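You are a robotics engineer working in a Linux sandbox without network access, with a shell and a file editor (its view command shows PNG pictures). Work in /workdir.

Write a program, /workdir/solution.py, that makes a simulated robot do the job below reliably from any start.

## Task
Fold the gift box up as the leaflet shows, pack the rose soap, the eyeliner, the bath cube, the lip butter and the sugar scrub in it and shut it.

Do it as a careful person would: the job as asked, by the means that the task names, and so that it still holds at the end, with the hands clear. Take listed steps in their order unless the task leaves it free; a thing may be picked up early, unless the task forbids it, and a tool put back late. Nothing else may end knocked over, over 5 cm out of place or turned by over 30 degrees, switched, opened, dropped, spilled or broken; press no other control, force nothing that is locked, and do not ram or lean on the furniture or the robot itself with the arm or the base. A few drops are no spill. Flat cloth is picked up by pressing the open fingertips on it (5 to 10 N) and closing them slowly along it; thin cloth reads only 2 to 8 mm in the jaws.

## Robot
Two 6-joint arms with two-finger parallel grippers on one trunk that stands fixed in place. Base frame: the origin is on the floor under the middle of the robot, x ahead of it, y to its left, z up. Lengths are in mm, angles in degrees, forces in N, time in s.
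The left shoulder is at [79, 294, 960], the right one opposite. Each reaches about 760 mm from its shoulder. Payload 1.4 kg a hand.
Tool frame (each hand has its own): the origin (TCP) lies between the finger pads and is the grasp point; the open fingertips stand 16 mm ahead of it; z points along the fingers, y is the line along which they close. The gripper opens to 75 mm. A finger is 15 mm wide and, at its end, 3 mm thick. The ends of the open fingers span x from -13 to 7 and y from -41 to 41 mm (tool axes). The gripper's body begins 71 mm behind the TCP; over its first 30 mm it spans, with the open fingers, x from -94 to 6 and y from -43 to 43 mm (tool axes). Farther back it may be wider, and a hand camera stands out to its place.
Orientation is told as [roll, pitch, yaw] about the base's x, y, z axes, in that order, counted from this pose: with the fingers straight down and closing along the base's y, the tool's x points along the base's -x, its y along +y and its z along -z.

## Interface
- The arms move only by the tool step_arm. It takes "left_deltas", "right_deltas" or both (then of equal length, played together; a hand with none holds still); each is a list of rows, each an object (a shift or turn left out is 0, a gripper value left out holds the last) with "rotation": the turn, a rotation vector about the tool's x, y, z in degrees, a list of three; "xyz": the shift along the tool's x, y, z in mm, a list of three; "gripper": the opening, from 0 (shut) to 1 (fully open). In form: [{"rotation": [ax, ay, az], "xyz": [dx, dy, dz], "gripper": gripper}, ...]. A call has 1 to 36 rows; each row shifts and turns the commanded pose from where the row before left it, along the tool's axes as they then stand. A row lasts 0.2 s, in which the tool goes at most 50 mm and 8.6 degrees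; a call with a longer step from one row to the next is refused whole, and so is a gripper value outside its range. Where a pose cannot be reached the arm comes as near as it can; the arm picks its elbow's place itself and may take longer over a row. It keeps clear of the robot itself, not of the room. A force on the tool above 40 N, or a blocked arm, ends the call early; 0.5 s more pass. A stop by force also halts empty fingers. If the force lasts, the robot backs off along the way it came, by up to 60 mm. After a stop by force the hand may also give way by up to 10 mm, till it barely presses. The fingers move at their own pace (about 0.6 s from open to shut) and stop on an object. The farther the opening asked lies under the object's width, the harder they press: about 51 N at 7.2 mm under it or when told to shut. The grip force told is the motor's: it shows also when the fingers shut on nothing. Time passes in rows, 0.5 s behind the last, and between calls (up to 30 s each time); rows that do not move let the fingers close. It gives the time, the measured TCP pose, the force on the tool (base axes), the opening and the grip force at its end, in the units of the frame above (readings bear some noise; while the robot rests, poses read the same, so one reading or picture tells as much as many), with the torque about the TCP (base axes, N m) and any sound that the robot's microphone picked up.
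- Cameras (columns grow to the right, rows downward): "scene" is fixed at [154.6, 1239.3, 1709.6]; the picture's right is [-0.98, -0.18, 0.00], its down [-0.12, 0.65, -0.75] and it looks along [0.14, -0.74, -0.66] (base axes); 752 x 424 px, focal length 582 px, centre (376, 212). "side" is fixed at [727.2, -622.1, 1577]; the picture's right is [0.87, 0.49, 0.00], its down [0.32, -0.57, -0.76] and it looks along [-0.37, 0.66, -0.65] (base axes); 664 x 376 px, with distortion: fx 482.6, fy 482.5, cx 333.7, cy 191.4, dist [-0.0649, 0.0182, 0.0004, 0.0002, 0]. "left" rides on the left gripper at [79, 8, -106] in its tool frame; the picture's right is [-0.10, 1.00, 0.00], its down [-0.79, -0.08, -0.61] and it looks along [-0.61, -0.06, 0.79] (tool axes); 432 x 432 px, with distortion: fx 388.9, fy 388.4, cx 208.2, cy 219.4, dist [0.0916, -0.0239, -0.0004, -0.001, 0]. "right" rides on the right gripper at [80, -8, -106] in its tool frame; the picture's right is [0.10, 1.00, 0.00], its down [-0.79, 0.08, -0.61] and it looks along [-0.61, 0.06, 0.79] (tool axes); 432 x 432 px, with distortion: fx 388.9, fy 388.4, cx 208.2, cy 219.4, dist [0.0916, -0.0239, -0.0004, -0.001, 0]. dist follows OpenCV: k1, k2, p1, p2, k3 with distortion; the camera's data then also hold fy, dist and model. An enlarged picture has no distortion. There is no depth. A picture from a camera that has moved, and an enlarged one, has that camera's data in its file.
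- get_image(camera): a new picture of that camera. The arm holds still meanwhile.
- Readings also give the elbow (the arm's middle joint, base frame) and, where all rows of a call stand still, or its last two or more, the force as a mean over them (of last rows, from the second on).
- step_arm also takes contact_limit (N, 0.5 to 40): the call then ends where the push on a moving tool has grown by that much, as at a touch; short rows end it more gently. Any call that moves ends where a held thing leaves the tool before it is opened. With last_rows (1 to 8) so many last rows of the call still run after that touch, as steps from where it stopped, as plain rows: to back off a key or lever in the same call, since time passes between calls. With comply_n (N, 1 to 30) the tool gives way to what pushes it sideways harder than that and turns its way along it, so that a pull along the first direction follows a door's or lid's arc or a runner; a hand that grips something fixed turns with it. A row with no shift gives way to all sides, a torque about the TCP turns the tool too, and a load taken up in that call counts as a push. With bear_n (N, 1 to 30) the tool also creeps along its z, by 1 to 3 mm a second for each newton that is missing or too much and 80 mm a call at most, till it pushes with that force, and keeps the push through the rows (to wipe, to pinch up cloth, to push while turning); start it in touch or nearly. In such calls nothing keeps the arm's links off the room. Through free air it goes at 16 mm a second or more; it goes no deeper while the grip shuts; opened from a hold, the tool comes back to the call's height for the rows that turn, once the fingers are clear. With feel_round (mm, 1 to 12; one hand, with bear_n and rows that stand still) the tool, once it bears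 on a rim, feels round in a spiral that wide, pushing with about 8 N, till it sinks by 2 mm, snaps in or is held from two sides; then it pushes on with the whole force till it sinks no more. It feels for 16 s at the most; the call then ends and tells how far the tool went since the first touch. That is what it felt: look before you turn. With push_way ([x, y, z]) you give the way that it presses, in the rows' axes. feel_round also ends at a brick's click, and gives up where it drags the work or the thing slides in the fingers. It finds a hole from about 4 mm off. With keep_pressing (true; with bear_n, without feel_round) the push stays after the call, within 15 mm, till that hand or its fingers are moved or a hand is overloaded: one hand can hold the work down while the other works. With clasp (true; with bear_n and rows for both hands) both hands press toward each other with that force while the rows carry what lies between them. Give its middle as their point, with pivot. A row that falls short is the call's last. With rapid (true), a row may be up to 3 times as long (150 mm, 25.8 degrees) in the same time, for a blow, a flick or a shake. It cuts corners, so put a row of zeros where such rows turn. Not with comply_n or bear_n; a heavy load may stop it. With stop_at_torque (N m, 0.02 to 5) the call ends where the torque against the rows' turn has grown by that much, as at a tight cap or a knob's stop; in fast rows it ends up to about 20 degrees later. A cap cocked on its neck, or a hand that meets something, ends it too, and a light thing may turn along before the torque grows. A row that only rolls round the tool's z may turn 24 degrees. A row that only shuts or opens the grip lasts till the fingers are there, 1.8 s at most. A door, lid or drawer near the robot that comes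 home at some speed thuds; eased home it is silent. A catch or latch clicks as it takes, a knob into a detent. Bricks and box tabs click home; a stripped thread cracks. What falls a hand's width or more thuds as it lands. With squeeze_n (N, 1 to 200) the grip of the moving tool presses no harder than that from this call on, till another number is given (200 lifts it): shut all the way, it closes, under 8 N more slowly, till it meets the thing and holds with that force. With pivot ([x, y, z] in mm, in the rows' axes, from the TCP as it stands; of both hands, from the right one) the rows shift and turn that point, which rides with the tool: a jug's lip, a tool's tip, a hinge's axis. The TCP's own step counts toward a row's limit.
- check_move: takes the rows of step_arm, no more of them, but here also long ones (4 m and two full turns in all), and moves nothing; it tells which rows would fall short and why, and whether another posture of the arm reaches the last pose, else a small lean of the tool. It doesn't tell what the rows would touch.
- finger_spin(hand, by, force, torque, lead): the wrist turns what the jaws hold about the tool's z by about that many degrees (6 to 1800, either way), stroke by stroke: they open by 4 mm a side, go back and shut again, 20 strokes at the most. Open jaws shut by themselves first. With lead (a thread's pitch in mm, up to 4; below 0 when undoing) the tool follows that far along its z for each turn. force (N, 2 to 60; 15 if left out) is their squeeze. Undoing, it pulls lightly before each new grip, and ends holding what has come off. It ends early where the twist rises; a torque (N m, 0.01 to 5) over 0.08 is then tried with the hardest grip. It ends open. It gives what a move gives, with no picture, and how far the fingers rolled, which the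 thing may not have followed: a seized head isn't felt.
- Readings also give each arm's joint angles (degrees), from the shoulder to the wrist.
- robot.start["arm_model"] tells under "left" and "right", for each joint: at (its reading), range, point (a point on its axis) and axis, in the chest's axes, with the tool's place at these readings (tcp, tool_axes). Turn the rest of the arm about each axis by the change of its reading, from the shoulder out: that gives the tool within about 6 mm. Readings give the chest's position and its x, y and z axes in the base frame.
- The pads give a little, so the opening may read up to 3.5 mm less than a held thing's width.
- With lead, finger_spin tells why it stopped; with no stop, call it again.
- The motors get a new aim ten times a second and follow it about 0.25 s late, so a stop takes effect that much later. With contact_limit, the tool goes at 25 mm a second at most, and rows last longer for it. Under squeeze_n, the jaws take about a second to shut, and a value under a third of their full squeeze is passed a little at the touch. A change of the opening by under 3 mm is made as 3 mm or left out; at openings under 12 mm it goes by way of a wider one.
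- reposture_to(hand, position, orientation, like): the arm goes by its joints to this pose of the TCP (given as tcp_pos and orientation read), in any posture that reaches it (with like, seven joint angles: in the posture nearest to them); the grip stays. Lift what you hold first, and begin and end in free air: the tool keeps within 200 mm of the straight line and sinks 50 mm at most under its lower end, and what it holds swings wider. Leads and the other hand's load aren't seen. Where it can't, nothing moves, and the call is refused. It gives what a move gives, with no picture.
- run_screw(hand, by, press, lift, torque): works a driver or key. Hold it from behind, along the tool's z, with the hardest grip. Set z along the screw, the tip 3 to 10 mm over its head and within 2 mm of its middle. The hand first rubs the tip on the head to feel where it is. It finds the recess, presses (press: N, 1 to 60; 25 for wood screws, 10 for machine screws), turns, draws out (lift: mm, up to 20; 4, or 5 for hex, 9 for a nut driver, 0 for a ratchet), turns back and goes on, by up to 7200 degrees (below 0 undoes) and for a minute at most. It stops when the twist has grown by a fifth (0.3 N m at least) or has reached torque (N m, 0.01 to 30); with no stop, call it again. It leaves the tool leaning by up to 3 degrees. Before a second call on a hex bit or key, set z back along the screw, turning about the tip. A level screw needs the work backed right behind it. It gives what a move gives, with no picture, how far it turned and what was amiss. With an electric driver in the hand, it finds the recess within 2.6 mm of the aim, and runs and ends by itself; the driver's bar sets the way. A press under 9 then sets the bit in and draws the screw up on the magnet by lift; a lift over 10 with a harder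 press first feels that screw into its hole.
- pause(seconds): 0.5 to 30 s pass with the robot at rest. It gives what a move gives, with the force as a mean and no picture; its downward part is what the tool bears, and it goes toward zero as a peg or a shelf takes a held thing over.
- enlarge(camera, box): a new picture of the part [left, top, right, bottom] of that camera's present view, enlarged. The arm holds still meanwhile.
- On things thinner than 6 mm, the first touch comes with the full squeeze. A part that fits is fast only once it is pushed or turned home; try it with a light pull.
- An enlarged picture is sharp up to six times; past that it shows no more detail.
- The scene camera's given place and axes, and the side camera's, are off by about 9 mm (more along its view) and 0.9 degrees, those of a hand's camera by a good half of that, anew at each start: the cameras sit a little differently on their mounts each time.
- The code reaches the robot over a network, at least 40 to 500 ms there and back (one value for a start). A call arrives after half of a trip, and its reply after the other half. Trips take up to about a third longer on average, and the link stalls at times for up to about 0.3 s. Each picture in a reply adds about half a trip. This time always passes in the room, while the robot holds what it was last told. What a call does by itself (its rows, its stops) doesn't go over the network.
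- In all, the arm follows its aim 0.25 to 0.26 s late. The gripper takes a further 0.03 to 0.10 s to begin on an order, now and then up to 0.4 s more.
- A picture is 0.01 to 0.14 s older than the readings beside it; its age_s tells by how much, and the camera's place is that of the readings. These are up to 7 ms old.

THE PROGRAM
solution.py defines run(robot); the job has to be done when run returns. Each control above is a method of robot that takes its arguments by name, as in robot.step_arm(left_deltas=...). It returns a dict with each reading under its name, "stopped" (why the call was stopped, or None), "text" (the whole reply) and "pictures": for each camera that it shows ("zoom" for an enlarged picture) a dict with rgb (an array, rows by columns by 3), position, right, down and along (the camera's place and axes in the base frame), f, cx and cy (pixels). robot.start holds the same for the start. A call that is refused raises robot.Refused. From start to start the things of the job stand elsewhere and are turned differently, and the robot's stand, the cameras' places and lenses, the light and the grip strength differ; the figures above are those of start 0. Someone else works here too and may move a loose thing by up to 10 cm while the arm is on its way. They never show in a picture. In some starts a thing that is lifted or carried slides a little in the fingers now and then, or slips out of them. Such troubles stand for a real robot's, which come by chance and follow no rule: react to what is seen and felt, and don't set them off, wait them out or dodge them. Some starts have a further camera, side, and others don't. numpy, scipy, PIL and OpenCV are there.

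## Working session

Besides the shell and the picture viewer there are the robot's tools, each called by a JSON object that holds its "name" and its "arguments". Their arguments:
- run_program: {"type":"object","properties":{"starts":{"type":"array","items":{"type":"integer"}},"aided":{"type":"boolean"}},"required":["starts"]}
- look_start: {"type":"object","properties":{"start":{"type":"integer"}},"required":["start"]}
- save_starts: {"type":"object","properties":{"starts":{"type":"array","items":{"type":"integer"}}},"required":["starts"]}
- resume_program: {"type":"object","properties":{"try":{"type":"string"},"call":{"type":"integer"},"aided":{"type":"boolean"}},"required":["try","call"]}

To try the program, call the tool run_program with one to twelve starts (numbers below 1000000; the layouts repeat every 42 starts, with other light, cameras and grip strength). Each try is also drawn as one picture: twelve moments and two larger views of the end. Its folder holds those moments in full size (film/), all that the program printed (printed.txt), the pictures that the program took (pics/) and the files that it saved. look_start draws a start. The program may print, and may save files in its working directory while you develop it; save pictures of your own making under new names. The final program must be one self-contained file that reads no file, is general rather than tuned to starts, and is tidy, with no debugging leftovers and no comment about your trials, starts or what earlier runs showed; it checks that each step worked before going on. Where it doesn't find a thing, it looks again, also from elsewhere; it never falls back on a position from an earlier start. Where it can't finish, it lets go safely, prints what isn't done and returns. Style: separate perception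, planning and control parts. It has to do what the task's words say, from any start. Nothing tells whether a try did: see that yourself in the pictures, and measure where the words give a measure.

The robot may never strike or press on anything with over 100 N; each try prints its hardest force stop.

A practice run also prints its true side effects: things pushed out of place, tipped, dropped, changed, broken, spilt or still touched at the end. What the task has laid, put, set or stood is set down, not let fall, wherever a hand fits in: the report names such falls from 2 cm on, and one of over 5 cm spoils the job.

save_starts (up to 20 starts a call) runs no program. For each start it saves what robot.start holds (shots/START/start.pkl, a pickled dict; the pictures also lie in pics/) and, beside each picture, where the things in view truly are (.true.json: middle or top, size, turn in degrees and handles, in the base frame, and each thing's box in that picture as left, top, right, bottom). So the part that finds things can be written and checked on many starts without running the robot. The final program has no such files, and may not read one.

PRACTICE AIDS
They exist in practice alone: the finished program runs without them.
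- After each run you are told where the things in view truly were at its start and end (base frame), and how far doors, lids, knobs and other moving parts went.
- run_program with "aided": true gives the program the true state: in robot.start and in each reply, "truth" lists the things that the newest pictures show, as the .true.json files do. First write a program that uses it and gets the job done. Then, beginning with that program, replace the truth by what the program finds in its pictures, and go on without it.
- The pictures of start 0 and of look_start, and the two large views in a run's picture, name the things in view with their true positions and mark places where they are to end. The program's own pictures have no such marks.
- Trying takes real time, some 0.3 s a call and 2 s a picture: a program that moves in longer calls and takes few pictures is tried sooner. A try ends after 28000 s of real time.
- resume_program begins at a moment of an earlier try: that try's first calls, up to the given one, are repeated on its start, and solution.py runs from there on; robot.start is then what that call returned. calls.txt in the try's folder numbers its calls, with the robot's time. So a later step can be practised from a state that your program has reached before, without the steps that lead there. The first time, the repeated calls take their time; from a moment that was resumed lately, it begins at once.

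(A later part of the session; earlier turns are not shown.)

{"name": "run_program", "arguments": {"starts": [535,528,521,531,505,515,516,518,520,524,527,530], "aided": true}}

```text
start 535: the program ran to its end; ended at 1504 s after 795 calls; force stops 0; side effects: none; picture: runs/061_start535/film.png
truly, at the start (base frame, mm): gift box middle [456.0, 225.0, 741.0], turned 4.0 degrees; rose soap middle [457.0, -154.0, 750.0], turned 98.0 degrees; gift box inside top [456.0, 227.0, 743.0], turned 4.0 degrees; eyeliner middle [276.0, -120.0, 749.0], turned 155.0 degrees; bath cube middle [457.0, -78.0, 750.0], turned -124.0 degrees; lip butter middle [271.0, 81.0, 749.0], turned -19.0 degrees; sugar scrub middle [377.0, -55.0, 750.0], turned -163.0 degrees; gift box left side middle [348.0, 218.0, 741.0], turned to -0.0 degrees (shut 90.0, open 0.0); gift box left front ear middle [356.0, 105.0, 741.0], turned to -0.0 degrees (shut 90.0, open 0.0); gift box front wall middle [464.0, 113.0, 741.0], turned to -0.0 degrees (shut 90.0, open 0.0); gift box left back ear middle [340.0, 330.0, 741.0], turned to 0.0 degrees (shut 90.0, open 0.0); gift box wall top middle [466.0, 83.0, 741.0], turned to -0.0 degrees (shut 90.0, open 0.0); gift box inner wall middle [468.0, 53.0, 741.0], turned to -0.0 degrees (shut 90.0, open 0.0); gift box back wall middle [447.0, 338.0, 741.0], turned to -0.0 degrees (shut 90.0, open 0.0); gift box right side middle [564.0, 233.0, 741.0], turned to -0.0 degrees (shut 90.0, open 0.0); gift box right front ear middle [572.0, 121.0, 741.0], turned to -0.0 degrees (shut 90.0, open 0.0)
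truly, at the end (base frame, mm): gift box middle [392.0, 86.0, 741.0], turned 9.0 degrees; rose soap middle [357.0, 115.0, 753.0], turned -171.0 degrees; gift box inside top [392.0, 87.0, 743.0], turned 9.0 degrees; bath cube middle [419.0, 129.0, 753.0], turned -171.0 degrees; lip butter middle [363.0, 73.0, 753.0], turned 35.0 degrees; sugar scrub middle [422.0, 83.0, 753.0], turned -93.0 degrees
truly, parts that move: gift box left side turns from 90 (shut) to 0 (open) degrees: -0 at the start, -0 to 137.9 on the way, 89.6 at the end; gift box left front ear turns from 90 (shut) to 0 (open) degrees: -0 at the start, -4.7 to 159.7 on the way, 89.6 at the end; gift box front wall turns from 90 (shut) to 0 (open) degrees: -0 at the start, -0.1 to 91.8 on the way, 89.5 at the end; gift box left back ear turns from 90 (shut) to 0 (open) degrees: 0 at the start, -4.8 to 156.4 on the way, 89.5 at the end; gift box wall top turns from 90 (shut) to 0 (open) degrees: -0 at the start, -0 to 84.8 on the way, 83 at the end; gift box inner wall turns from 90 (shut) to 0 (open) degrees: -0 at the start, -0 to 123.3 on the way, 96.2 at the end; gift box back wall turns from 90 (shut) to 0 (open) degrees: -0 at the start, -0.3 to 90.5 on the way, 87.7 at the end; gift box right side turns from 90 (shut) to 0 (open) degrees: -0 at the start, -0 to 142.2 on the way, 89.6 at the end

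start 528: the program ran to its end; ended at 1479 s after 760 calls; force stops 0; side effects: none; picture: runs/061_start528/film.png
truly, at the start (base frame, mm): gift box middle [404.0, 108.0, 741.0], turned -19.0 degrees; rose soap middle [377.0, -174.0, 750.0], turned -158.0 degrees; gift box inside top [404.0, 109.0, 743.0], turned -19.0 degrees; eyeliner middle [578.0, -84.0, 749.0], turned -73.0 degrees; bath cube middle [549.0, -167.0, 750.0], turned 157.0 degrees; lip butter middle [272.0, -195.0, 749.0], turned 139.0 degrees; sugar scrub middle [469.0, -160.0, 750.0], turned 87.0 degrees; gift box left side middle [301.0, 142.0, 741.0], turned to -0.0 degrees (shut 90.0, open 0.0); gift box left front ear middle [266.0, 35.0, 741.0], turned to -0.0 degrees (shut 90.0, open 0.0); gift box front wall middle [368.0, 0.0, 741.0], turned to -0.0 degrees (shut 90.0, open 0.0); gift box wall top middle [358.0, -28.0, 741.0], turned to -0.0 degrees (shut 90.0, open 0.0); gift box inner wall middle [349.0, -56.0, 741.0], turned to -0.0 degrees (shut 90.0, open 0.0); gift box left back ear middle [337.0, 249.0, 741.0], turned to 0.0 degrees (shut 90.0, open 0.0); gift box back wall middle [440.0, 215.0, 741.0], turned to -0.0 degrees (shut 90.0, open 0.0); gift box right side middle [506.0, 73.0, 741.0], turned to -0.0 degrees (shut 90.0, open 0.0); gift box right front ear middle [471.0, -33.0, 741.0], turned to -0.0 degrees (shut 90.0, open 0.0)
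truly, at the end (base frame, mm): gift box middle [377.0, 64.0, 741.0], turned 9.0 degrees; rose soap middle [345.0, 96.0, 753.0], turned -171.0 degrees; gift box inside top [377.0, 66.0, 743.0], turned 9.0 degrees; eyeliner middle [382.0, 18.0, 752.0], turned -171.0 degrees; bath cube middle [406.0, 107.0, 753.0], turned -171.0 degrees; lip butter middle [348.0, 48.0, 753.0], turned 148.0 degrees; sugar scrub middle [408.0, 59.0, 753.0], turned 96.0 degrees
truly, parts that move: gift box left side turns from 90 (shut) to 0 (open) degrees: -0 at the start, -0 to 137.9 on the way, 89.6 at the end; gift box left front ear turns from 90 (shut) to 0 (open) degrees: -0 at the start, -4.4 to 161 on the way, 89.6 at the end; gift box front wall turns from 90 (shut) to 0 (open) degrees: -0 at the start, -0.1 to 91.7 on the way, 89.5 at the end; gift box wall top turns from 90 (shut) to 0 (open) degrees: -0 at the start, -0.2 to 89.8 on the way, 84.5 at the end; gift box inner wall turns from 90 (shut) to 0 (open) degrees: -0 at the start, -0 to 121.6 on the way, 94.7 at the end; gift box left back ear turns from 90 (shut) to 0 (open) degrees: 0 at the start, -4.5 to 156 on the way, 90 at the end; gift box back wall turns from 90 (shut) to 0 (open) degrees: -0 at the start, -0.2 to 88.2 on the way, 88.2 at the end; gift box right side turns from 90 (shut) to 0 (open) degrees: -0 at the start, -0 to 143.5 on the way, 89.6 at the end

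start 521: the program ran to its end; ended at 1646 s after 721 calls; force stops 0; side effects: none; picture: runs/061_start521/film.png
truly, at the start (base frame, mm): gift box middle [407.0, 90.0, 741.0], turned -27.0 degrees; rose soap middle [351.0, -172.0, 750.0], turned -142.0 degrees; gift box inside top [408.0, 91.0, 743.0], turned -27.0 degrees; eyeliner middle [511.0, -169.0, 749.0], turned 170.0 degrees; bath cube middle [454.0, -241.0, 750.0], turned 178.0 degrees; lip butter middle [623.0, -254.0, 749.0], turned 124.0 degrees; sugar scrub middle [358.0, -274.0, 750.0], turned 63.0 degrees; gift box left side middle [311.0, 139.0, 741.0], turned to -0.0 degrees (shut 90.0, open 0.0); gift box left front ear middle [260.0, 39.0, 741.0], turned to -0.0 degrees (shut 90.0, open 0.0); gift box front wall middle [355.0, -11.0, 741.0], turned to -0.0 degrees (shut 90.0, open 0.0); gift box wall top middle [342.0, -37.0, 741.0], turned to -0.0 degrees (shut 90.0, open 0.0); gift box inner wall middle [328.0, -64.0, 741.0], turned to -0.0 degrees (shut 90.0, open 0.0); gift box left back ear middle [363.0, 239.0, 741.0], turned to 0.0 degrees (shut 90.0, open 0.0); gift box back wall middle [459.0, 191.0, 741.0], turned to -0.0 degrees (shut 90.0, open 0.0); gift box right front ear middle [452.0, -60.0, 741.0], turned to -0.0 degrees (shut 90.0, open 0.0); gift box right side middle [503.0, 40.0, 741.0], turned to -0.0 degrees (shut 90.0, open 0.0)
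truly, at the end (base frame, mm): gift box middle [459.0, -16.0, 741.0], turned 21.0 degrees; rose soap middle [423.0, 6.0, 753.0], turned -159.0 degrees; gift box inside top [459.0, -15.0, 743.0], turned 21.0 degrees; eyeliner middle [475.0, -61.0, 752.0], turned -158.0 degrees; bath cube middle [477.0, 30.0, 753.0], turned -158.0 degrees; lip butter middle [435.0, -40.0, 753.0], turned 175.0 degrees
truly, parts that move: gift box left side turns from 90 (shut) to 0 (open) degrees: -0 at the start, -0 to 136.6 on the way, 89.6 at the end; gift box left front ear turns from 90 (shut) to 0 (open) degrees: -0 at the start, -4.1 to 153.9 on the way, 89.6 at the end; gift box front wall turns from 90 (shut) to 0 (open) degrees: -0 at the start, -0.1 to 91 on the way, 89.5 at the end; gift box wall top turns from 90 (shut) to 0 (open) degrees: -0 at the start, -0 to 90.1 on the way, 86.5 at the end; gift box inner wall turns from 90 (shut) to 0 (open) degrees: -0 at the start, -0 to 121.4 on the way, 92.7 at the end; gift box left back ear turns from 90 (shut) to 0 (open) degrees: 0 at the start, -4.1 to 153.4 on the way, 86.6 at the end; gift box back wall turns from 90 (shut) to 0 (open) degrees: -0 at the start, -0.4 to 87.7 on the way, 87.7 at the end; gift box right front ear turns from 90 (shut) to 0 (open) degrees: -0 at the start, -12.6 to 149.7 on the way, 89.6 at the end

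start 531: the program ran to its end; ended at 1345 s after 684 calls; force stops 0; side effects: none; picture: runs/061_start531/film.png
truly, at the start (base frame, mm): gift box middle [413.0, 115.0, 741.0], turned 31.0 degrees; rose soap middle [283.0, -162.0, 750.0], turned -2.0 degrees; gift box inside top [412.0, 117.0, 743.0], turned 31.0 degrees; eyeliner middle [478.0, -257.0, 749.0], turned -53.0 degrees; bath cube middle [445.0, -125.0, 750.0], turned 0.0 degrees; lip butter middle [261.0, -50.0, 749.0], turned -67.0 degrees; sugar scrub middle [592.0, -227.0, 750.0], turned -70.0 degrees; gift box left side middle [321.0, 59.0, 741.0], turned to -0.0 degrees (shut 90.0, open 0.0); gift box left front ear middle [380.0, -37.0, 741.0], turned to -0.0 degrees (shut 90.0, open 0.0); gift box left back ear middle [263.0, 155.0, 741.0], turned to 0.0 degrees (shut 90.0, open 0.0); gift box front wall middle [472.0, 19.0, 741.0], turned to -0.0 degrees (shut 90.0, open 0.0); gift box back wall middle [354.0, 212.0, 741.0], turned to -0.0 degrees (shut 90.0, open 0.0); gift box wall top middle [488.0, -7.0, 741.0], turned to -0.0 degrees (shut 90.0, open 0.0); gift box left lid wing middle [213.0, 256.0, 741.0], turned to 0.0 degrees (shut 90.0, open 0.0); gift box inner wall middle [503.0, -32.0, 741.0], turned to -0.0 degrees (shut 90.0, open 0.0); gift box right side middle [506.0, 172.0, 741.0], turned to -0.0 degrees (shut 90.0, open 0.0)
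truly, at the end (base frame, mm): gift box middle [422.0, -79.0, 741.0], turned 21.0 degrees; rose soap middle [384.0, -55.0, 753.0], turned 22.0 degrees; gift box inside top [421.0, -77.0, 743.0], turned 21.0 degrees; eyeliner middle [437.0, -126.0, 752.0], turned 22.0 degrees; bath cube middle [440.0, -33.0, 753.0], turned -68.0 degrees; lip butter middle [396.0, -99.0, 753.0], turned -76.0 degrees; sugar scrub middle [450.0, -76.0, 753.0], turned -19.0 degrees
truly, parts that move: gift box left side turns from 90 (shut) to 0 (open) degrees: -0 at the start, -0 to 145.8 on the way, 89.7 at the end; gift box left front ear turns from 90 (shut) to 0 (open) degrees: -0 at the start, -21.4 to 152.5 on the way, 89.6 at the end; gift box left back ear turns from 90 (shut) to 0 (open) degrees: 0 at the start, -21.7 to 148.5 on the way, 89.5 at the end; gift box front wall turns from 90 (shut) to 0 (open) degrees: -0 at the start, -0.1 to 90.5 on the way, 89.6 at the end; gift box back wall turns from 90 (shut) to 0 (open) degrees: -0 at the start, -0.6 to 87.7 on the way, 87.7 at the end; gift box wall top turns from 90 (shut) to 0 (open) degrees: -0 at the start, -0 to 88.6 on the way, 79.6 at the end; gift box left lid wing turns from 90 (shut) to 0 (open) degrees: 0 at the start, 0 to 153.3 on the way, 88.9 at the end; gift box inner wall turns from 90 (shut) to 0 (open) degrees: -0 at the start, -0 to 128.9 on the way, 99.5 at the end

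start 505: the program ran to its end; ended at 980 s after 408 calls; force stops 0; side effects: none; picture: runs/061_start505/film.png
truly, at the start (base frame, mm): gift box middle [514.0, 307.0, 741.0], turned -5.0 degrees; rose soap middle [423.0, 58.0, 750.0], turned 80.0 degrees; gift box inside top [514.0, 309.0, 743.0], turned -5.0 degrees; eyeliner middle [664.0, -37.0, 749.0], turned -127.0 degrees; bath cube middle [524.0, 4.0, 750.0], turned 167.0 degrees; lip butter middle [441.0, -175.0, 749.0], turned -13.0 degrees; sugar scrub middle [460.0, -98.0, 750.0], turned 48.0 degrees; gift box left front ear middle [396.0, 204.0, 741.0], turned to -0.0 degrees (shut 90.0, open 0.0); gift box left side middle [406.0, 316.0, 741.0], turned to -0.0 degrees (shut 90.0, open 0.0); gift box inner wall middle [499.0, 135.0, 741.0], turned to -0.0 degrees (shut 90.0, open 0.0); gift box wall top middle [501.0, 164.0, 741.0], turned to -0.0 degrees (shut 90.0, open 0.0); gift box front wall middle [504.0, 194.0, 741.0], turned to -0.0 degrees (shut 90.0, open 0.0); gift box left back ear middle [416.0, 428.0, 741.0], turned to 0.0 degrees (shut 90.0, open 0.0); gift box right front ear middle [612.0, 186.0, 741.0], turned to -0.0 degrees (shut 90.0, open 0.0); gift box back wall middle [523.0, 420.0, 741.0], turned to -0.0 degrees (shut 90.0, open 0.0); gift box right side middle [621.0, 298.0, 741.0], turned to -0.0 degrees (shut 90.0, open 0.0)
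truly, at the end (base frame, mm): gift box middle [497.0, 180.0, 742.0], turned 18.0 degrees; rose soap middle [684.0, -131.0, 750.0], turned 79.0 degrees; gift box inside top [496.0, 182.0, 743.0], turned 18.0 degrees; eyeliner middle [664.0, -37.0, 749.0], turned -127.0 degrees; bath cube middle [624.0, -132.0, 750.0], turned 167.0 degrees; lip butter middle [441.0, -175.0, 749.0], turned -13.0 degrees; sugar scrub middle [502.0, -57.0, 750.0], turned 48.0 degrees; gift box inner wall middle [551.0, 18.0, 750.0], turned to 18.9 degrees (shut 90.0, open 0.0); gift box wall top middle [542.0, 44.0, 742.0], turned to 0.2 degrees (shut 90.0, open 0.0); gift box right front ear middle [618.0, 102.0, 767.0], turned to -5.9 degrees (shut 90.0, open 0.0); gift box front wall middle [532.0, 73.0, 742.0], turned to 0.0 degrees (shut 90.0, open 0.0); gift box left front ear middle [449.0, 46.0, 767.0], turned to -0.8 degrees (shut 90.0, open 0.0); gift box right side middle [580.0, 208.0, 767.0], turned to 76.4 degrees (shut 90.0, open 0.0); gift box left side middle [414.0, 153.0, 768.0], turned to 77.3 degrees (shut 90.0, open 0.0); gift box lid flap middle [394.0, 488.0, 742.0], turned to 0.0 degrees (shut 90.0, open 0.0); gift box left lid wing middle [333.0, 363.0, 742.0], turned to 0.0 degrees (shut 90.0, open 0.0)
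truly, parts that move: gift box left front ear turns from 90 (shut) to 0 (open) degrees: -0 at the start, -3.9 to -0 on the way, -0.8 at the end; gift box left side turns from 90 (shut) to 0 (open) degrees: -0 at the start, -0 to 136.3 on the way, 77.3 at the end; gift box inner wall turns from 90 (shut) to 0 (open) degrees: -0 at the start, -0 to 46.5 on the way, 18.9 at the end; gift box wall top turns from 90 (shut) to 0 (open) degrees: -0 at the start, -0.3 to 6.5 on the way, 0.2 at the end; gift box front wall turns from 90 (shut) to 0 (open) degrees: -0 at the start, -0.1 to 0.2 on the way, 0 at the end; gift box left back ear turns from 90 (shut) to 0 (open) degrees: 0 at the start, -3.9 to 152.6 on the way, 86.5 at the end; gift box right front ear turns from 90 (shut) to 0 (open) degrees: -0 at the start, -21.6 to -0 on the way, -5.9 at the end; gift box back wall turns from 90 (shut) to 0 (open) degrees: -0 at the start, -0.2 to 0.2 on the way, -0.2 at the end

start 515: the program ran to its end; ended at 1606 s after 723 calls; force stops 0; side effects: none; picture: runs/061_start515/film.png
truly, at the start (base frame, mm): gift box middle [319.0, 124.0, 741.0], turned -5.0 degrees; rose soap middle [528.0, -303.0, 750.0], turned -65.0 degrees; gift box inside top [319.0, 126.0, 743.0], turned -5.0 degrees; eyeliner middle [291.0, -168.0, 749.0], turned -118.0 degrees; bath cube middle [326.0, -269.0, 750.0], turned 144.0 degrees; lip butter middle [204.0, -142.0, 749.0], turned 40.0 degrees; sugar scrub middle [206.0, -226.0, 750.0], turned 46.0 degrees; gift box front wall middle [310.0, 11.0, 741.0], turned to -0.0 degrees (shut 90.0, open 0.0); gift box wall top middle [307.0, -18.0, 741.0], turned to -0.0 degrees (shut 90.0, open 0.0); gift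 box inner wall middle [305.0, -48.0, 741.0], turned to -0.0 degrees (shut 90.0, open 0.0); gift box left front ear middle [202.0, 21.0, 741.0], turned to -0.0 degrees (shut 90.0, open 0.0); gift box left side middle [211.0, 133.0, 741.0], turned to -0.0 degrees (shut 90.0, open 0.0); gift box right front ear middle [417.0, 3.0, 741.0], turned to -0.0 degrees (shut 90.0, open 0.0); gift box right side middle [427.0, 115.0, 741.0], turned to -0.0 degrees (shut 90.0, open 0.0); gift box back wall middle [329.0, 237.0, 741.0], turned to -0.0 degrees (shut 90.0, open 0.0); gift box left back ear middle [221.0, 245.0, 741.0], turned to 0.0 degrees (shut 90.0, open 0.0)
truly, at the end (base frame, mm): gift box middle [355.0, 77.0, 741.0], turned 9.0 degrees; rose soap middle [321.0, 109.0, 753.0], turned -21.0 degrees; gift box inside top [354.0, 79.0, 743.0], turned 9.0 degrees; eyeliner middle [362.0, 30.0, 752.0], turned -171.0 degrees; sugar scrub middle [383.0, 76.0, 753.0], turned 41.0 degrees
truly, parts that move: gift box front wall turns from 90 (shut) to 0 (open) degrees: -0 at the start, -0.1 to 90.8 on the way, 89.5 at the end; gift box wall top turns from 90 (shut) to 0 (open) degrees: -0 at the start, -0.2 to 90.3 on the way, 88.4 at the end; gift box inner wall turns from 90 (shut) to 0 (open) degrees: -0 at the start, -0.1 to 122.3 on the way, 90.9 at the end; gift box left front ear turns from 90 (shut) to 0 (open) degrees: -0 at the start, -7.2 to 150.9 on the way, 89.6 at the end; gift box left side turns from 90 (shut) to 0 (open) degrees: -0 at the start, -0 to 139.7 on the way, 89.6 at the end; gift box right front ear turns from 90 (shut) to 0 (open) degrees: -0 at the start, -14.6 to 144.6 on the way, 89.6 at the end; gift box right side turns from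 90 (shut) to 0 (open) degrees: -0 at the start, -0 to 143.2 on the way, 89.1 at the end; gift box back wall turns from 90 (shut) to 0 (open) degrees: -0 at the start, -0.2 to 90.4 on the way, 87.7 at the end

start 516: the program ran to its end; ended at 1394 s after 714 calls; force stops 0; side effects: none; picture: runs/061_start516/film.png
truly, at the start (base frame, mm): gift box middle [389.0, 325.0, 741.0], turned -13.0 degrees; rose soap middle [325.0, 76.0, 750.0], turned -16.0 degrees; gift box inside top [389.0, 326.0, 743.0], turned -13.0 degrees; eyeliner middle [418.0, -15.0, 749.0], turned -83.0 degrees; bath cube middle [526.0, -25.0, 750.0], turned 76.0 degrees; lip butter middle [332.0, -76.0, 749.0], turned 85.0 degrees; sugar scrub middle [520.0, -106.0, 750.0], turned 136.0 degrees; gift box wall top middle [357.0, 185.0, 741.0], turned to -0.0 degrees (shut 90.0, open 0.0); gift box front wall middle [364.0, 214.0, 741.0], turned to -0.0 degrees (shut 90.0, open 0.0); gift box inner wall middle [350.0, 156.0, 741.0], turned to -0.0 degrees (shut 90.0, open 0.0); gift box left front ear middle [259.0, 239.0, 741.0], turned to -0.0 degrees (shut 90.0, open 0.0); gift box right front ear middle [469.0, 191.0, 741.0], turned to -0.0 degrees (shut 90.0, open 0.0); gift box left side middle [283.0, 349.0, 741.0], turned to -0.0 degrees (shut 90.0, open 0.0); gift box right side middle [494.0, 301.0, 741.0], turned to -0.0 degrees (shut 90.0, open 0.0); gift box back wall middle [414.0, 435.0, 741.0], turned to -0.0 degrees (shut 90.0, open 0.0); gift box left back ear middle [309.0, 458.0, 741.0], turned to 0.0 degrees (shut 90.0, open 0.0)
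truly, at the end (base frame, mm): gift box middle [396.0, 79.0, 741.0], turned 10.0 degrees; rose soap middle [361.0, 113.0, 753.0], turned 9.0 degrees; gift box inside top [396.0, 81.0, 743.0], turned 10.0 degrees; eyeliner middle [404.0, 36.0, 752.0], turned -170.0 degrees; bath cube middle [424.0, 126.0, 753.0], turned 98.0 degrees; lip butter middle [367.0, 65.0, 753.0], turned 95.0 degrees; sugar scrub middle [424.0, 78.0, 753.0], turned 130.0 degrees
truly, parts that move: gift box wall top turns from 90 (shut) to 0 (open) degrees: -0 at the start, -4.6 to 86.8 on the way, 84.9 at the end; gift box front wall turns from 90 (shut) to 0 (open) degrees: -0 at the start, -3.3 to 91.9 on the way, 89.5 at the end; gift box inner wall turns from 90 (shut) to 0 (open) degrees: -0 at the start, -0 to 122.9 on the way, 94.3 at the end; gift box left front ear turns from 90 (shut) to 0 (open) degrees: -0 at the start, -7.5 to 155.5 on the way, 89.6 at the end; gift box right front ear turns from 90 (shut) to 0 (open) degrees: -0 at the start, -13.7 to 144.2 on the way, 89.6 at the end; gift box left side turns from 90 (shut) to 0 (open) degrees: -0 at the start, -0 to 139.8 on the way, 89.6 at the end; gift box right side turns from 90 (shut) to 0 (open) degrees: -0 at the start, -0 to 142.8 on the way, 88.9 at the end; gift box back wall turns from 90 (shut) to 0 (open) degrees: -0 at the start, -0.2 to 90.5 on the way, 87.6 at the end

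start 518: the program ran to its end; ended at 1451 s after 759 calls; force stops 1, the hardest at 40 N; side effects: none; picture: runs/061_start518/film.png
truly, at the start (base frame, mm): gift box middle [480.0, 154.0, 741.0], turned -18.0 degrees; rose soap middle [462.0, -96.0, 750.0], turned 15.0 degrees; gift box inside top [481.0, 156.0, 743.0], turned -18.0 degrees; eyeliner middle [565.0, -136.0, 749.0], turned -142.0 degrees; bath cube middle [556.0, -62.0, 750.0], turned -8.0 degrees; lip butter middle [641.0, -64.0, 749.0], turned -122.0 degrees; sugar scrub middle [380.0, -158.0, 750.0], turned -59.0 degrees; gift box left front ear middle [343.0, 80.0, 741.0], turned to -0.0 degrees (shut 90.0, open 0.0); gift box left side middle [377.0, 187.0, 741.0], turned to -0.0 degrees (shut 90.0, open 0.0); gift box front wall middle [446.0, 46.0, 741.0], turned to -0.0 degrees (shut 90.0, open 0.0); gift box wall top middle [437.0, 18.0, 741.0], turned to -0.0 degrees (shut 90.0, open 0.0); gift box inner wall middle [428.0, -10.0, 741.0], turned to -0.0 degrees (shut 90.0, open 0.0); gift box left back ear middle [412.0, 294.0, 741.0], turned to 0.0 degrees (shut 90.0, open 0.0); gift box back wall middle [515.0, 262.0, 741.0], turned to -0.0 degrees (shut 90.0, open 0.0); gift box right front ear middle [549.0, 14.0, 741.0], turned to -0.0 degrees (shut 90.0, open 0.0); gift box right side middle [583.0, 121.0, 741.0], turned to -0.0 degrees (shut 90.0, open 0.0)
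truly, at the end (base frame, mm): gift box middle [446.0, 1.0, 741.0], turned 1.0 degrees; rose soap middle [416.0, 38.0, 753.0], turned 2.0 degrees; gift box inside top [446.0, 3.0, 743.0], turned 1.0 degrees; eyeliner middle [446.0, -48.0, 752.0], turned -180.0 degrees; bath cube middle [474.0, 35.0, 753.0], turned 30.0 degrees; lip butter middle [414.0, -9.0, 753.0], turned -76.0 degrees; sugar scrub middle [472.0, -11.0, 753.0], turned -60.0 degrees
truly, parts that move: gift box left front ear turns from 90 (shut) to 0 (open) degrees: -0 at the start, -3.5 to 151.2 on the way, 89.6 at the end; gift box left side turns from 90 (shut) to 0 (open) degrees: -0 at the start, -0 to 137.2 on the way, 89.7 at the end; gift box front wall turns from 90 (shut) to 0 (open) degrees: -0 at the start, -0.1 to 91 on the way, 89.5 at the end; gift box wall top turns from 90 (shut) to 0 (open) degrees: -0 at the start, -0 to 87.9 on the way, 86.1 at the end; gift box inner wall turns from 90 (shut) to 0 (open) degrees: -0 at the start, -0.1 to 121.8 on the way, 93.1 at the end; gift box left back ear turns from 90 (shut) to 0 (open) degrees: 0 at the start, -3.6 to 152.6 on the way, 89.5 at the end; gift box back wall turns from 90 (shut) to 0 (open) degrees: -0 at the start, -0.2 to 90.5 on the way, 87.6 at the end; gift box right front ear turns from 90 (shut) to 0 (open) degrees: -0 at the start, -16.5 to 153 on the way, 89.6 at the end

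start 520: the program ran to its end; ended at 1608 s after 785 calls; force stops 0; side effects: none; picture: runs/061_start520/film.png
truly, at the start (base frame, mm): gift box middle [459.0, 121.0, 741.0], turned 1.0 degrees; rose soap middle [377.0, -176.0, 750.0], turned -53.0 degrees; gift box inside top [459.0, 123.0, 743.0], turned 1.0 degrees; eyeliner middle [306.0, -41.0, 749.0], turned 67.0 degrees; bath cube middle [605.0, -61.0, 750.0], turned -58.0 degrees; lip butter middle [465.0, -203.0, 749.0], turned -178.0 degrees; sugar scrub middle [453.0, -143.0, 750.0], turned -3.0 degrees; gift box left side middle [351.0, 119.0, 741.0], turned to -0.0 degrees (shut 90.0, open 0.0); gift box left front ear middle [354.0, 6.0, 741.0], turned to -0.0 degrees (shut 90.0, open 0.0); gift box left back ear middle [349.0, 232.0, 741.0], turned to 0.0 degrees (shut 90.0, open 0.0); gift box front wall middle [462.0, 8.0, 741.0], turned to -0.0 degrees (shut 90.0, open 0.0); gift box wall top middle [462.0, -22.0, 741.0], turned to -0.0 degrees (shut 90.0, open 0.0); gift box back wall middle [457.0, 234.0, 741.0], turned to -0.0 degrees (shut 90.0, open 0.0); gift box inner wall middle [463.0, -51.0, 741.0], turned to -0.0 degrees (shut 90.0, open 0.0); gift box left lid wing middle [357.0, 344.0, 741.0], turned to 0.0 degrees (shut 90.0, open 0.0); gift box right side middle [567.0, 123.0, 741.0], turned to -0.0 degrees (shut 90.0, open 0.0)
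truly, at the end (base frame, mm): gift box middle [396.0, 47.0, 741.0], turned 10.0 degrees; rose soap middle [360.0, 78.0, 753.0], turned 10.0 degrees; gift box inside top [395.0, 49.0, 743.0], turned 10.0 degrees; eyeliner middle [403.0, 1.0, 752.0], turned 10.0 degrees; bath cube middle [423.0, 91.0, 753.0], turned -80.0 degrees; lip butter middle [365.0, 32.0, 753.0], turned -168.0 degrees; sugar scrub middle [424.0, 41.0, 753.0], turned 7.0 degrees
truly, parts that move: gift box left side turns from 90 (shut) to 0 (open) degrees: -0 at the start, -0 to 137.9 on the way, 89.8 at the end; gift box left front ear turns from 90 (shut) to 0 (open) degrees: -0 at the start, -5.4 to 148.9 on the way, 89.6 at the end; gift box left back ear turns from 90 (shut) to 0 (open) degrees: 0 at the start, -5.4 to 154.7 on the way, 86.6 at the end; gift box front wall turns from 90 (shut) to 0 (open) degrees: -0 at the start, -0.1 to 90.8 on the way, 89.5 at the end; gift box wall top turns from 90 (shut) to 0 (open) degrees: -0 at the start, -0 to 89.8 on the way, 87.9 at the end; gift box back wall turns from 90 (shut) to 0 (open) degrees: -0 at the start, -0.2 to 90.5 on the way, 87.7 at the end; gift box inner wall turns from 90 (shut) to 0 (open) degrees: -0 at the start, -0.1 to 123.5 on the way, 91.3 at the end; gift box left lid wing turns from 90 (shut) to 0 (open) degrees: 0 at the start, 0 to 157.4 on the way, 92.3 at the end

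start 524: the program ran to its end; ended at 1556 s after 665 calls; force stops 0; side effects: none; picture: runs/061_start524/film.png
truly, at the start (base frame, mm): gift box middle [373.0, 31.0, 741.0], turned 2.0 degrees; rose soap middle [357.0, -285.0, 750.0], turned -112.0 degrees; gift box inside top [373.0, 33.0, 743.0], turned 2.0 degrees; eyeliner middle [476.0, -300.0, 749.0], turned 162.0 degrees; bath cube middle [593.0, -120.0, 750.0], turned 39.0 degrees; lip butter middle [491.0, -216.0, 749.0], turned 22.0 degrees; sugar scrub middle [563.0, 23.0, 750.0], turned 85.0 degrees; gift box left side middle [265.0, 28.0, 741.0], turned to -0.0 degrees (shut 90.0, open 0.0); gift box inner wall middle [378.0, -141.0, 741.0], turned to -0.0 degrees (shut 90.0, open 0.0); gift box left back ear middle [262.0, 141.0, 741.0], turned to 0.0 degrees (shut 90.0, open 0.0); gift box wall top middle [377.0, -112.0, 741.0], turned to -0.0 degrees (shut 90.0, open 0.0); gift box front wall middle [376.0, -82.0, 741.0], turned to -0.0 degrees (shut 90.0, open 0.0); gift box back wall middle [370.0, 145.0, 741.0], turned to -0.0 degrees (shut 90.0, open 0.0); gift box left front ear middle [268.0, -84.0, 741.0], turned to -0.0 degrees (shut 90.0, open 0.0); gift box right front ear middle [484.0, -78.0, 741.0], turned to -0.0 degrees (shut 90.0, open 0.0); gift box left lid wing middle [269.0, 253.0, 741.0], turned to 0.0 degrees (shut 90.0, open 0.0)
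truly, at the end (base frame, mm): gift box middle [368.0, 91.0, 741.0], turned 10.0 degrees; rose soap middle [332.0, 122.0, 753.0], turned -170.0 degrees; gift box inside top [367.0, 92.0, 743.0], turned 10.0 degrees; eyeliner middle [375.0, 43.0, 752.0], turned -170.0 degrees; bath cube middle [391.0, 134.0, 753.0], turned 10.0 degrees; lip butter middle [338.0, 75.0, 753.0], turned 32.0 degrees; sugar scrub middle [397.0, 87.0, 753.0], turned 154.0 degrees
truly, parts that move: gift box left side turns from 90 (shut) to 0 (open) degrees: -0 at the start, -0 to 140.3 on the way, 89.6 at the end; gift box inner wall turns from 90 (shut) to 0 (open) degrees: -0 at the start, -0.1 to 125.1 on the way, 93.6 at the end; gift box left back ear turns from 90 (shut) to 0 (open) degrees: 0 at the start, -8.7 to 152.6 on the way, 89.5 at the end; gift box wall top turns from 90 (shut) to 0 (open) degrees: -0 at the start, -0 to 90.1 on the way, 85.6 at the end; gift box front wall turns from 90 (shut) to 0 (open) degrees: -0 at the start, -0.2 to 90.6 on the way, 89.5 at the end; gift box back wall turns from 90 (shut) to 0 (open) degrees: -0 at the start, -0.2 to 89.7 on the way, 87.7 at the end; gift box left front ear turns from 90 (shut) to 0 (open) degrees: -0 at the start, -8.5 to 160.5 on the way, 89.6 at the end; gift box right front ear turns from 90 (shut) to 0 (open) degrees: -0 at the start, -28.5 to 142 on the way, 89.6 at the end

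start 527: the program ran to its end; ended at 1607 s after 811 calls; force stops 1, the hardest at 51 N; side effects: none; picture: runs/061_start527/film.png
truly, at the start (base frame, mm): gift box middle [553.0, 228.0, 741.0], turned 22.0 degrees; rose soap middle [414.0, -1.0, 750.0], turned -4.0 degrees; gift box inside top [553.0, 229.0, 743.0], turned 22.0 degrees; eyeliner middle [463.0, -77.0, 749.0], turned -150.0 degrees; bath cube middle [523.0, -189.0, 750.0], turned 49.0 degrees; lip butter middle [606.0, -168.0, 749.0], turned 148.0 degrees; sugar scrub middle [656.0, -242.0, 750.0], turned -57.0 degrees; gift box left side middle [453.0, 187.0, 741.0], turned to -0.0 degrees (shut 90.0, open 0.0); gift box left back ear middle [411.0, 291.0, 741.0], turned to 0.0 degrees (shut 90.0, open 0.0); gift box left front ear middle [496.0, 83.0, 741.0], turned to -0.0 degrees (shut 90.0, open 0.0); gift box left lid wing middle [378.0, 399.0, 741.0], turned to 0.0 degrees (shut 90.0, open 0.0); gift box back wall middle [510.0, 333.0, 741.0], turned to -0.0 degrees (shut 90.0, open 0.0); gift box front wall middle [596.0, 123.0, 741.0], turned to -0.0 degrees (shut 90.0, open 0.0); gift box wall top middle [607.0, 95.0, 741.0], turned to -0.0 degrees (shut 90.0, open 0.0); gift box lid middle [470.0, 433.0, 741.0], turned to 0.0 degrees (shut 90.0, open 0.0); gift box inner wall middle [619.0, 68.0, 741.0], turned to -0.0 degrees (shut 90.0, open 0.0)
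truly, at the end (base frame, mm): gift box middle [474.0, -47.0, 741.0], turned -1.0 degrees; rose soap middle [447.0, -13.0, 753.0], turned -1.0 degrees; gift box inside top [474.0, -45.0, 743.0], turned -1.0 degrees; eyeliner middle [475.0, -98.0, 752.0], turned 179.0 degrees; bath cube middle [507.0, -11.0, 753.0], turned 89.0 degrees; sugar scrub middle [503.0, -54.0, 753.0], turned 3.0 degrees
truly, parts that move: gift box left side turns from 90 (shut) to 0 (open) degrees: -0 at the start, -0 to 141.4 on the way, 89.6 at the end; gift box left back ear turns from 90 (shut) to 0 (open) degrees: 0 at the start, -11 to 151.7 on the way, 85.6 at the end; gift box left front ear turns from 90 (shut) to 0 (open) degrees: -0 at the start, -10.7 to 149 on the way, 89.6 at the end; gift box left lid wing turns from 90 (shut) to 0 (open) degrees: 0 at the start, 0 to 148.8 on the way, 88 at the end; gift box back wall turns from 90 (shut) to 0 (open) degrees: -0 at the start, -0.2 to 90.5 on the way, 87.7 at the end; gift box front wall turns from 90 (shut) to 0 (open) degrees: -0 at the start, -0.1 to 91 on the way, 89.5 at the end; gift box wall top turns from 90 (shut) to 0 (open) degrees: -0 at the start, -0.2 to 90.6 on the way, 88.8 at the end; gift box lid turns from 90 (shut) to 0 (open) degrees: 0 at the start, -0.1 to 93.7 on the way, 93.7 at the end

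start 530: the program ran to its end; ended at 1772 s after 833 calls; force stops 0; side effects: none; picture: runs/061_start530/film.png
truly, at the start (base frame, mm): gift box middle [455.0, 260.0, 741.0], turned 23.0 degrees; rose soap middle [666.0, -19.0, 750.0], turned 120.0 degrees; gift box inside top [454.0, 262.0, 743.0], turned 23.0 degrees; eyeliner middle [567.0, -70.0, 749.0], turned -149.0 degrees; bath cube middle [454.0, -15.0, 750.0], turned -21.0 degrees; lip butter middle [426.0, -123.0, 749.0], turned -115.0 degrees; sugar scrub middle [341.0, 29.0, 750.0], turned -23.0 degrees; gift box left side middle [356.0, 217.0, 741.0], turned to -0.0 degrees (shut 90.0, open 0.0); gift box left front ear middle [400.0, 114.0, 741.0], turned to -0.0 degrees (shut 90.0, open 0.0); gift box left back ear middle [311.0, 321.0, 741.0], turned to 0.0 degrees (shut 90.0, open 0.0); gift box front wall middle [500.0, 156.0, 741.0], turned to -0.0 degrees (shut 90.0, open 0.0); gift box back wall middle [410.0, 364.0, 741.0], turned to -0.0 degrees (shut 90.0, open 0.0); gift box wall top middle [512.0, 129.0, 741.0], turned to -0.0 degrees (shut 90.0, open 0.0); gift box inner wall middle [523.0, 102.0, 741.0], turned to -0.0 degrees (shut 90.0, open 0.0); gift box left lid wing middle [276.0, 428.0, 741.0], turned to 0.0 degrees (shut 90.0, open 0.0); gift box right side middle [554.0, 303.0, 741.0], turned to -0.0 degrees (shut 90.0, open 0.0)
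truly, at the end (base frame, mm): gift box middle [413.0, 51.0, 741.0], turned 9.0 degrees; rose soap middle [379.0, 80.0, 753.0], turned -171.0 degrees; gift box inside top [413.0, 52.0, 743.0], turned 9.0 degrees; eyeliner middle [422.0, 3.0, 752.0], turned -170.0 degrees; bath cube middle [443.0, 91.0, 753.0], turned 9.0 degrees; lip butter middle [384.0, 33.0, 753.0], turned -119.0 degrees; sugar scrub middle [443.0, 44.0, 753.0], turned 17.0 degrees
truly, parts that move: gift box left side turns from 90 (shut) to 0 (open) degrees: -0 at the start, -0 to 138.9 on the way, 89.6 at the end; gift box left front ear turns from 90 (shut) to 0 (open) degrees: -0 at the start, -6.3 to 147.4 on the way, 89.6 at the end; gift box left back ear turns from 90 (shut) to 0 (open) degrees: 0 at the start, -6.5 to 156.9 on the way, 88.1 at the end; gift box front wall turns from 90 (shut) to 0 (open) degrees: -0 at the start, -2.6 to 91.5 on the way, 89.5 at the end; gift box back wall turns from 90 (shut) to 0 (open) degrees: -0 at the start, -0.2 to 90.5 on the way, 87.6 at the end; gift box wall top turns from 90 (shut) to 0 (open) degrees: -0 at the start, -4.5 to 89.1 on the way, 87.2 at the end; gift box inner wall turns from 90 (shut) to 0 (open) degrees: -0 at the start, -0 to 122.8 on the way, 92 at the end; gift box left lid wing turns from 90 (shut) to 0 (open) degrees: 0 at the start, 0 to 163.1 on the way, 95.4 at the end
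```

```bash
cd /workdir; rm -rf tmp/src_run061; cp -r src tmp/src_run061; for d in runs/061_*; do echo "== $d $(grep -c '^WRONG' $d/log.txt)"; grep -h "TROUBLE\|STOP\|Not done\|The box is\|Traceback\|thud" $d/log.txt | grep -v "left the tool" | cut -c1-170; done; grep "^PLAN\|^SLIDE\|^SEEN\|^TROUBLE\|^MARK\|^CARRY" runs/061_start505/log.txt | cut -c1-200 | tail -42
```

```text
== runs/061_start505 0
TROUBLE 346 the hands find no room to fold the right front ear in
TROUBLE 368 the hands find no room to fold the right front ear in
TROUBLE 388 the hands find no room to fold the right front ear in
TROUBLE 408 the hands find no room to fold the right front ear in
Not done: fold the ears in, roll the front wall, fold the lid's flaps, fold the back wall up, pack the gifts, shut the lid, draw the hands back. Reason: the hands find no
== runs/061_start515 0
The box is folded, packed and shut.
== runs/061_start516 3
The box is folded, packed and shut.
== runs/061_start518 0
  STOP 126 stopped in row 4 (left hand): the force on the tool passed its limit at 40 N (the readings []
The box is folded, packed and shut.
== runs/061_start520 0
  STOP 422 None ["right hand out of reach, approached as far as the arm can: row 1 (row 1: the arm can't take that pose from this posture; short by 0.0 mm and 3.0 degre"]
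The box is folded, packed and shut.
== runs/061_start521 2
The box is folded, packed and shut.
== runs/061_start524 1
The box is folded, packed and shut.
== runs/061_start527 0
  STOP 120 stopped in row 1 (left hand): the force on the tool passed its limit at 51 N (the readings []
The box is folded, packed and shut.
== runs/061_start528 1
  STOP 647 None ['left hand out of reach, approached as far as the arm can: row 9 (row 9: the arm would meet the other arm; short by 31.0 mm and 7.0 degrees)']
The box is folded, packed and shut.
== runs/061_start530 1
The box is folded, packed and shut.
== runs/061_start531 1
The box is folded, packed and shut.
== runs/061_start535 0
  STOP 427 None ["right hand out of reach, approached as far as the arm can: row 1 (row 1: the arm can't take that pose from this posture; short by 0.0 mm and 3.0 degre"]
The box is folded, packed and shut.
PLAN 109 2s Pry ls a23 in3 top30 lean0 K2.5
SEEN n2 495,311,-5 ls=27
PLAN 120 2s Pry ls a27 in3 top30 lean0 K2.6
SEEN n2 492,311,-5 ls=31
PLAN 132 1s Sweep ls a31 in22 top25 lean0 K1.9
SEEN n2 491,311,-5 ls=59
PLAN 142 0s Sweep ls a59 in40 top25 lean0 K2.0
SEEN n2 501,308,-5 ls=69
PLAN 157 1s Sweep ls a69 in49 top25 lean-15 K1.6
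SEEN n2 504,309,-5 ls=80
PLAN 169 1s Sweep ls a80 in52 top25 lean-15 K1.5
SEEN n2 509,311,-5 ls=81
CARRY 186 rose soap right 90 15 [419  60  79] [ 540 -150   80]
CARRY 202 bath cube right 0 30 [520   5  78] [ 620 -130   77]
SLIDE [509.5 311.5  -5.2] [495. 180.  20.] ('left side',) l at [-85  35  23] z [ 0.2  0.  -1. ] x [0. 1. 0.] c1
SEEN n2 494,179,19 ls=81
PLAN 227 3s Pry rs a0 in3 top50 lean-15 K0.8
SEEN n2 493,178,19 ls=81 rs=20
PLAN 237 0s Pry rs a20 in3 top50 lean0 K0.9
SEEN n2 498,178,19 ls=81 rs=36
PLAN 251 0s Sweep rs a36 in25 top45 lean0 K1.0
SEEN n2 498,178,19 ls=81 rs=82
PLAN 267 0s Sweep rs a82 in52 top35 lean0 K0.9
SEEN n2 494,176,18 ls=81 rs=87
MARK fold_sides 283 t646 wall1169 cpu34 499,173,19 ls=80 rfe=-6 rs=86
PLAN 283 0s Pry inn a0 in3 top50 lean30 K0.9
SEEN n2 492,182,18 inn=19 ls=81 rs=87
PLAN 296 1s r at [   6 -118    6] z [ 0.5  0.1 -0.9] x [-0.9 -0.2 -0.5] c14 | l at [-119  112    8] z [ 0.3  0.  -1. ] x [ 0. -1. -0.] c18
SEEN n2 492,183,18 inn=19 lbe=87 ls=78 rs=87
PLAN 315 1s r at [ -40 -115    6] z [ 0.4  0.3 -0.9] x [-0.7 -0.6 -0.5] c14 | l at [113 118  11] z [ 0.  0. -1.] x [-0.3 -0.9  0. ] c10
SEEN n2 492,183,18 inn=19 lbe=87 ls=78 rbe=85 rs=78
CARRY 334 rose soap right 0 42 [ 542 -150   80] [ 680 -130   79]
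TROUBLE 346 the hands find no room to fold the right front ear in
SEEN n2 492,183,18 inn=18 lbe=87 ls=78 rbe=85 rs=77
MARK find_gifts 368 t848 wall1569 cpu81 497,180,18 inn=19 lbe=86 rfe=-6
TROUBLE 368 the hands find no room to fold the right front ear in
SEEN n2 492,183,18 inn=18 lbe=87 ls=78 rbe=85 rs=77
MARK find_gifts 388 t911 wall1716 cpu122 497,180,18 inn=19 lbe=86 ls=77 rbe=85 rfe=-6
TROUBLE 388 the hands find no room to fold the right front ear in
SEEN n2 492,183,18 inn=18 lbe=86 ls=79 rbe=85 rs=77
MARK find_gifts 408 t979 wall1842 cpu161 497,180,18 inn=19 ls=77 rfe=-6 rs=76
TROUBLE 408 the hands find no room to fold the right front ear in
```

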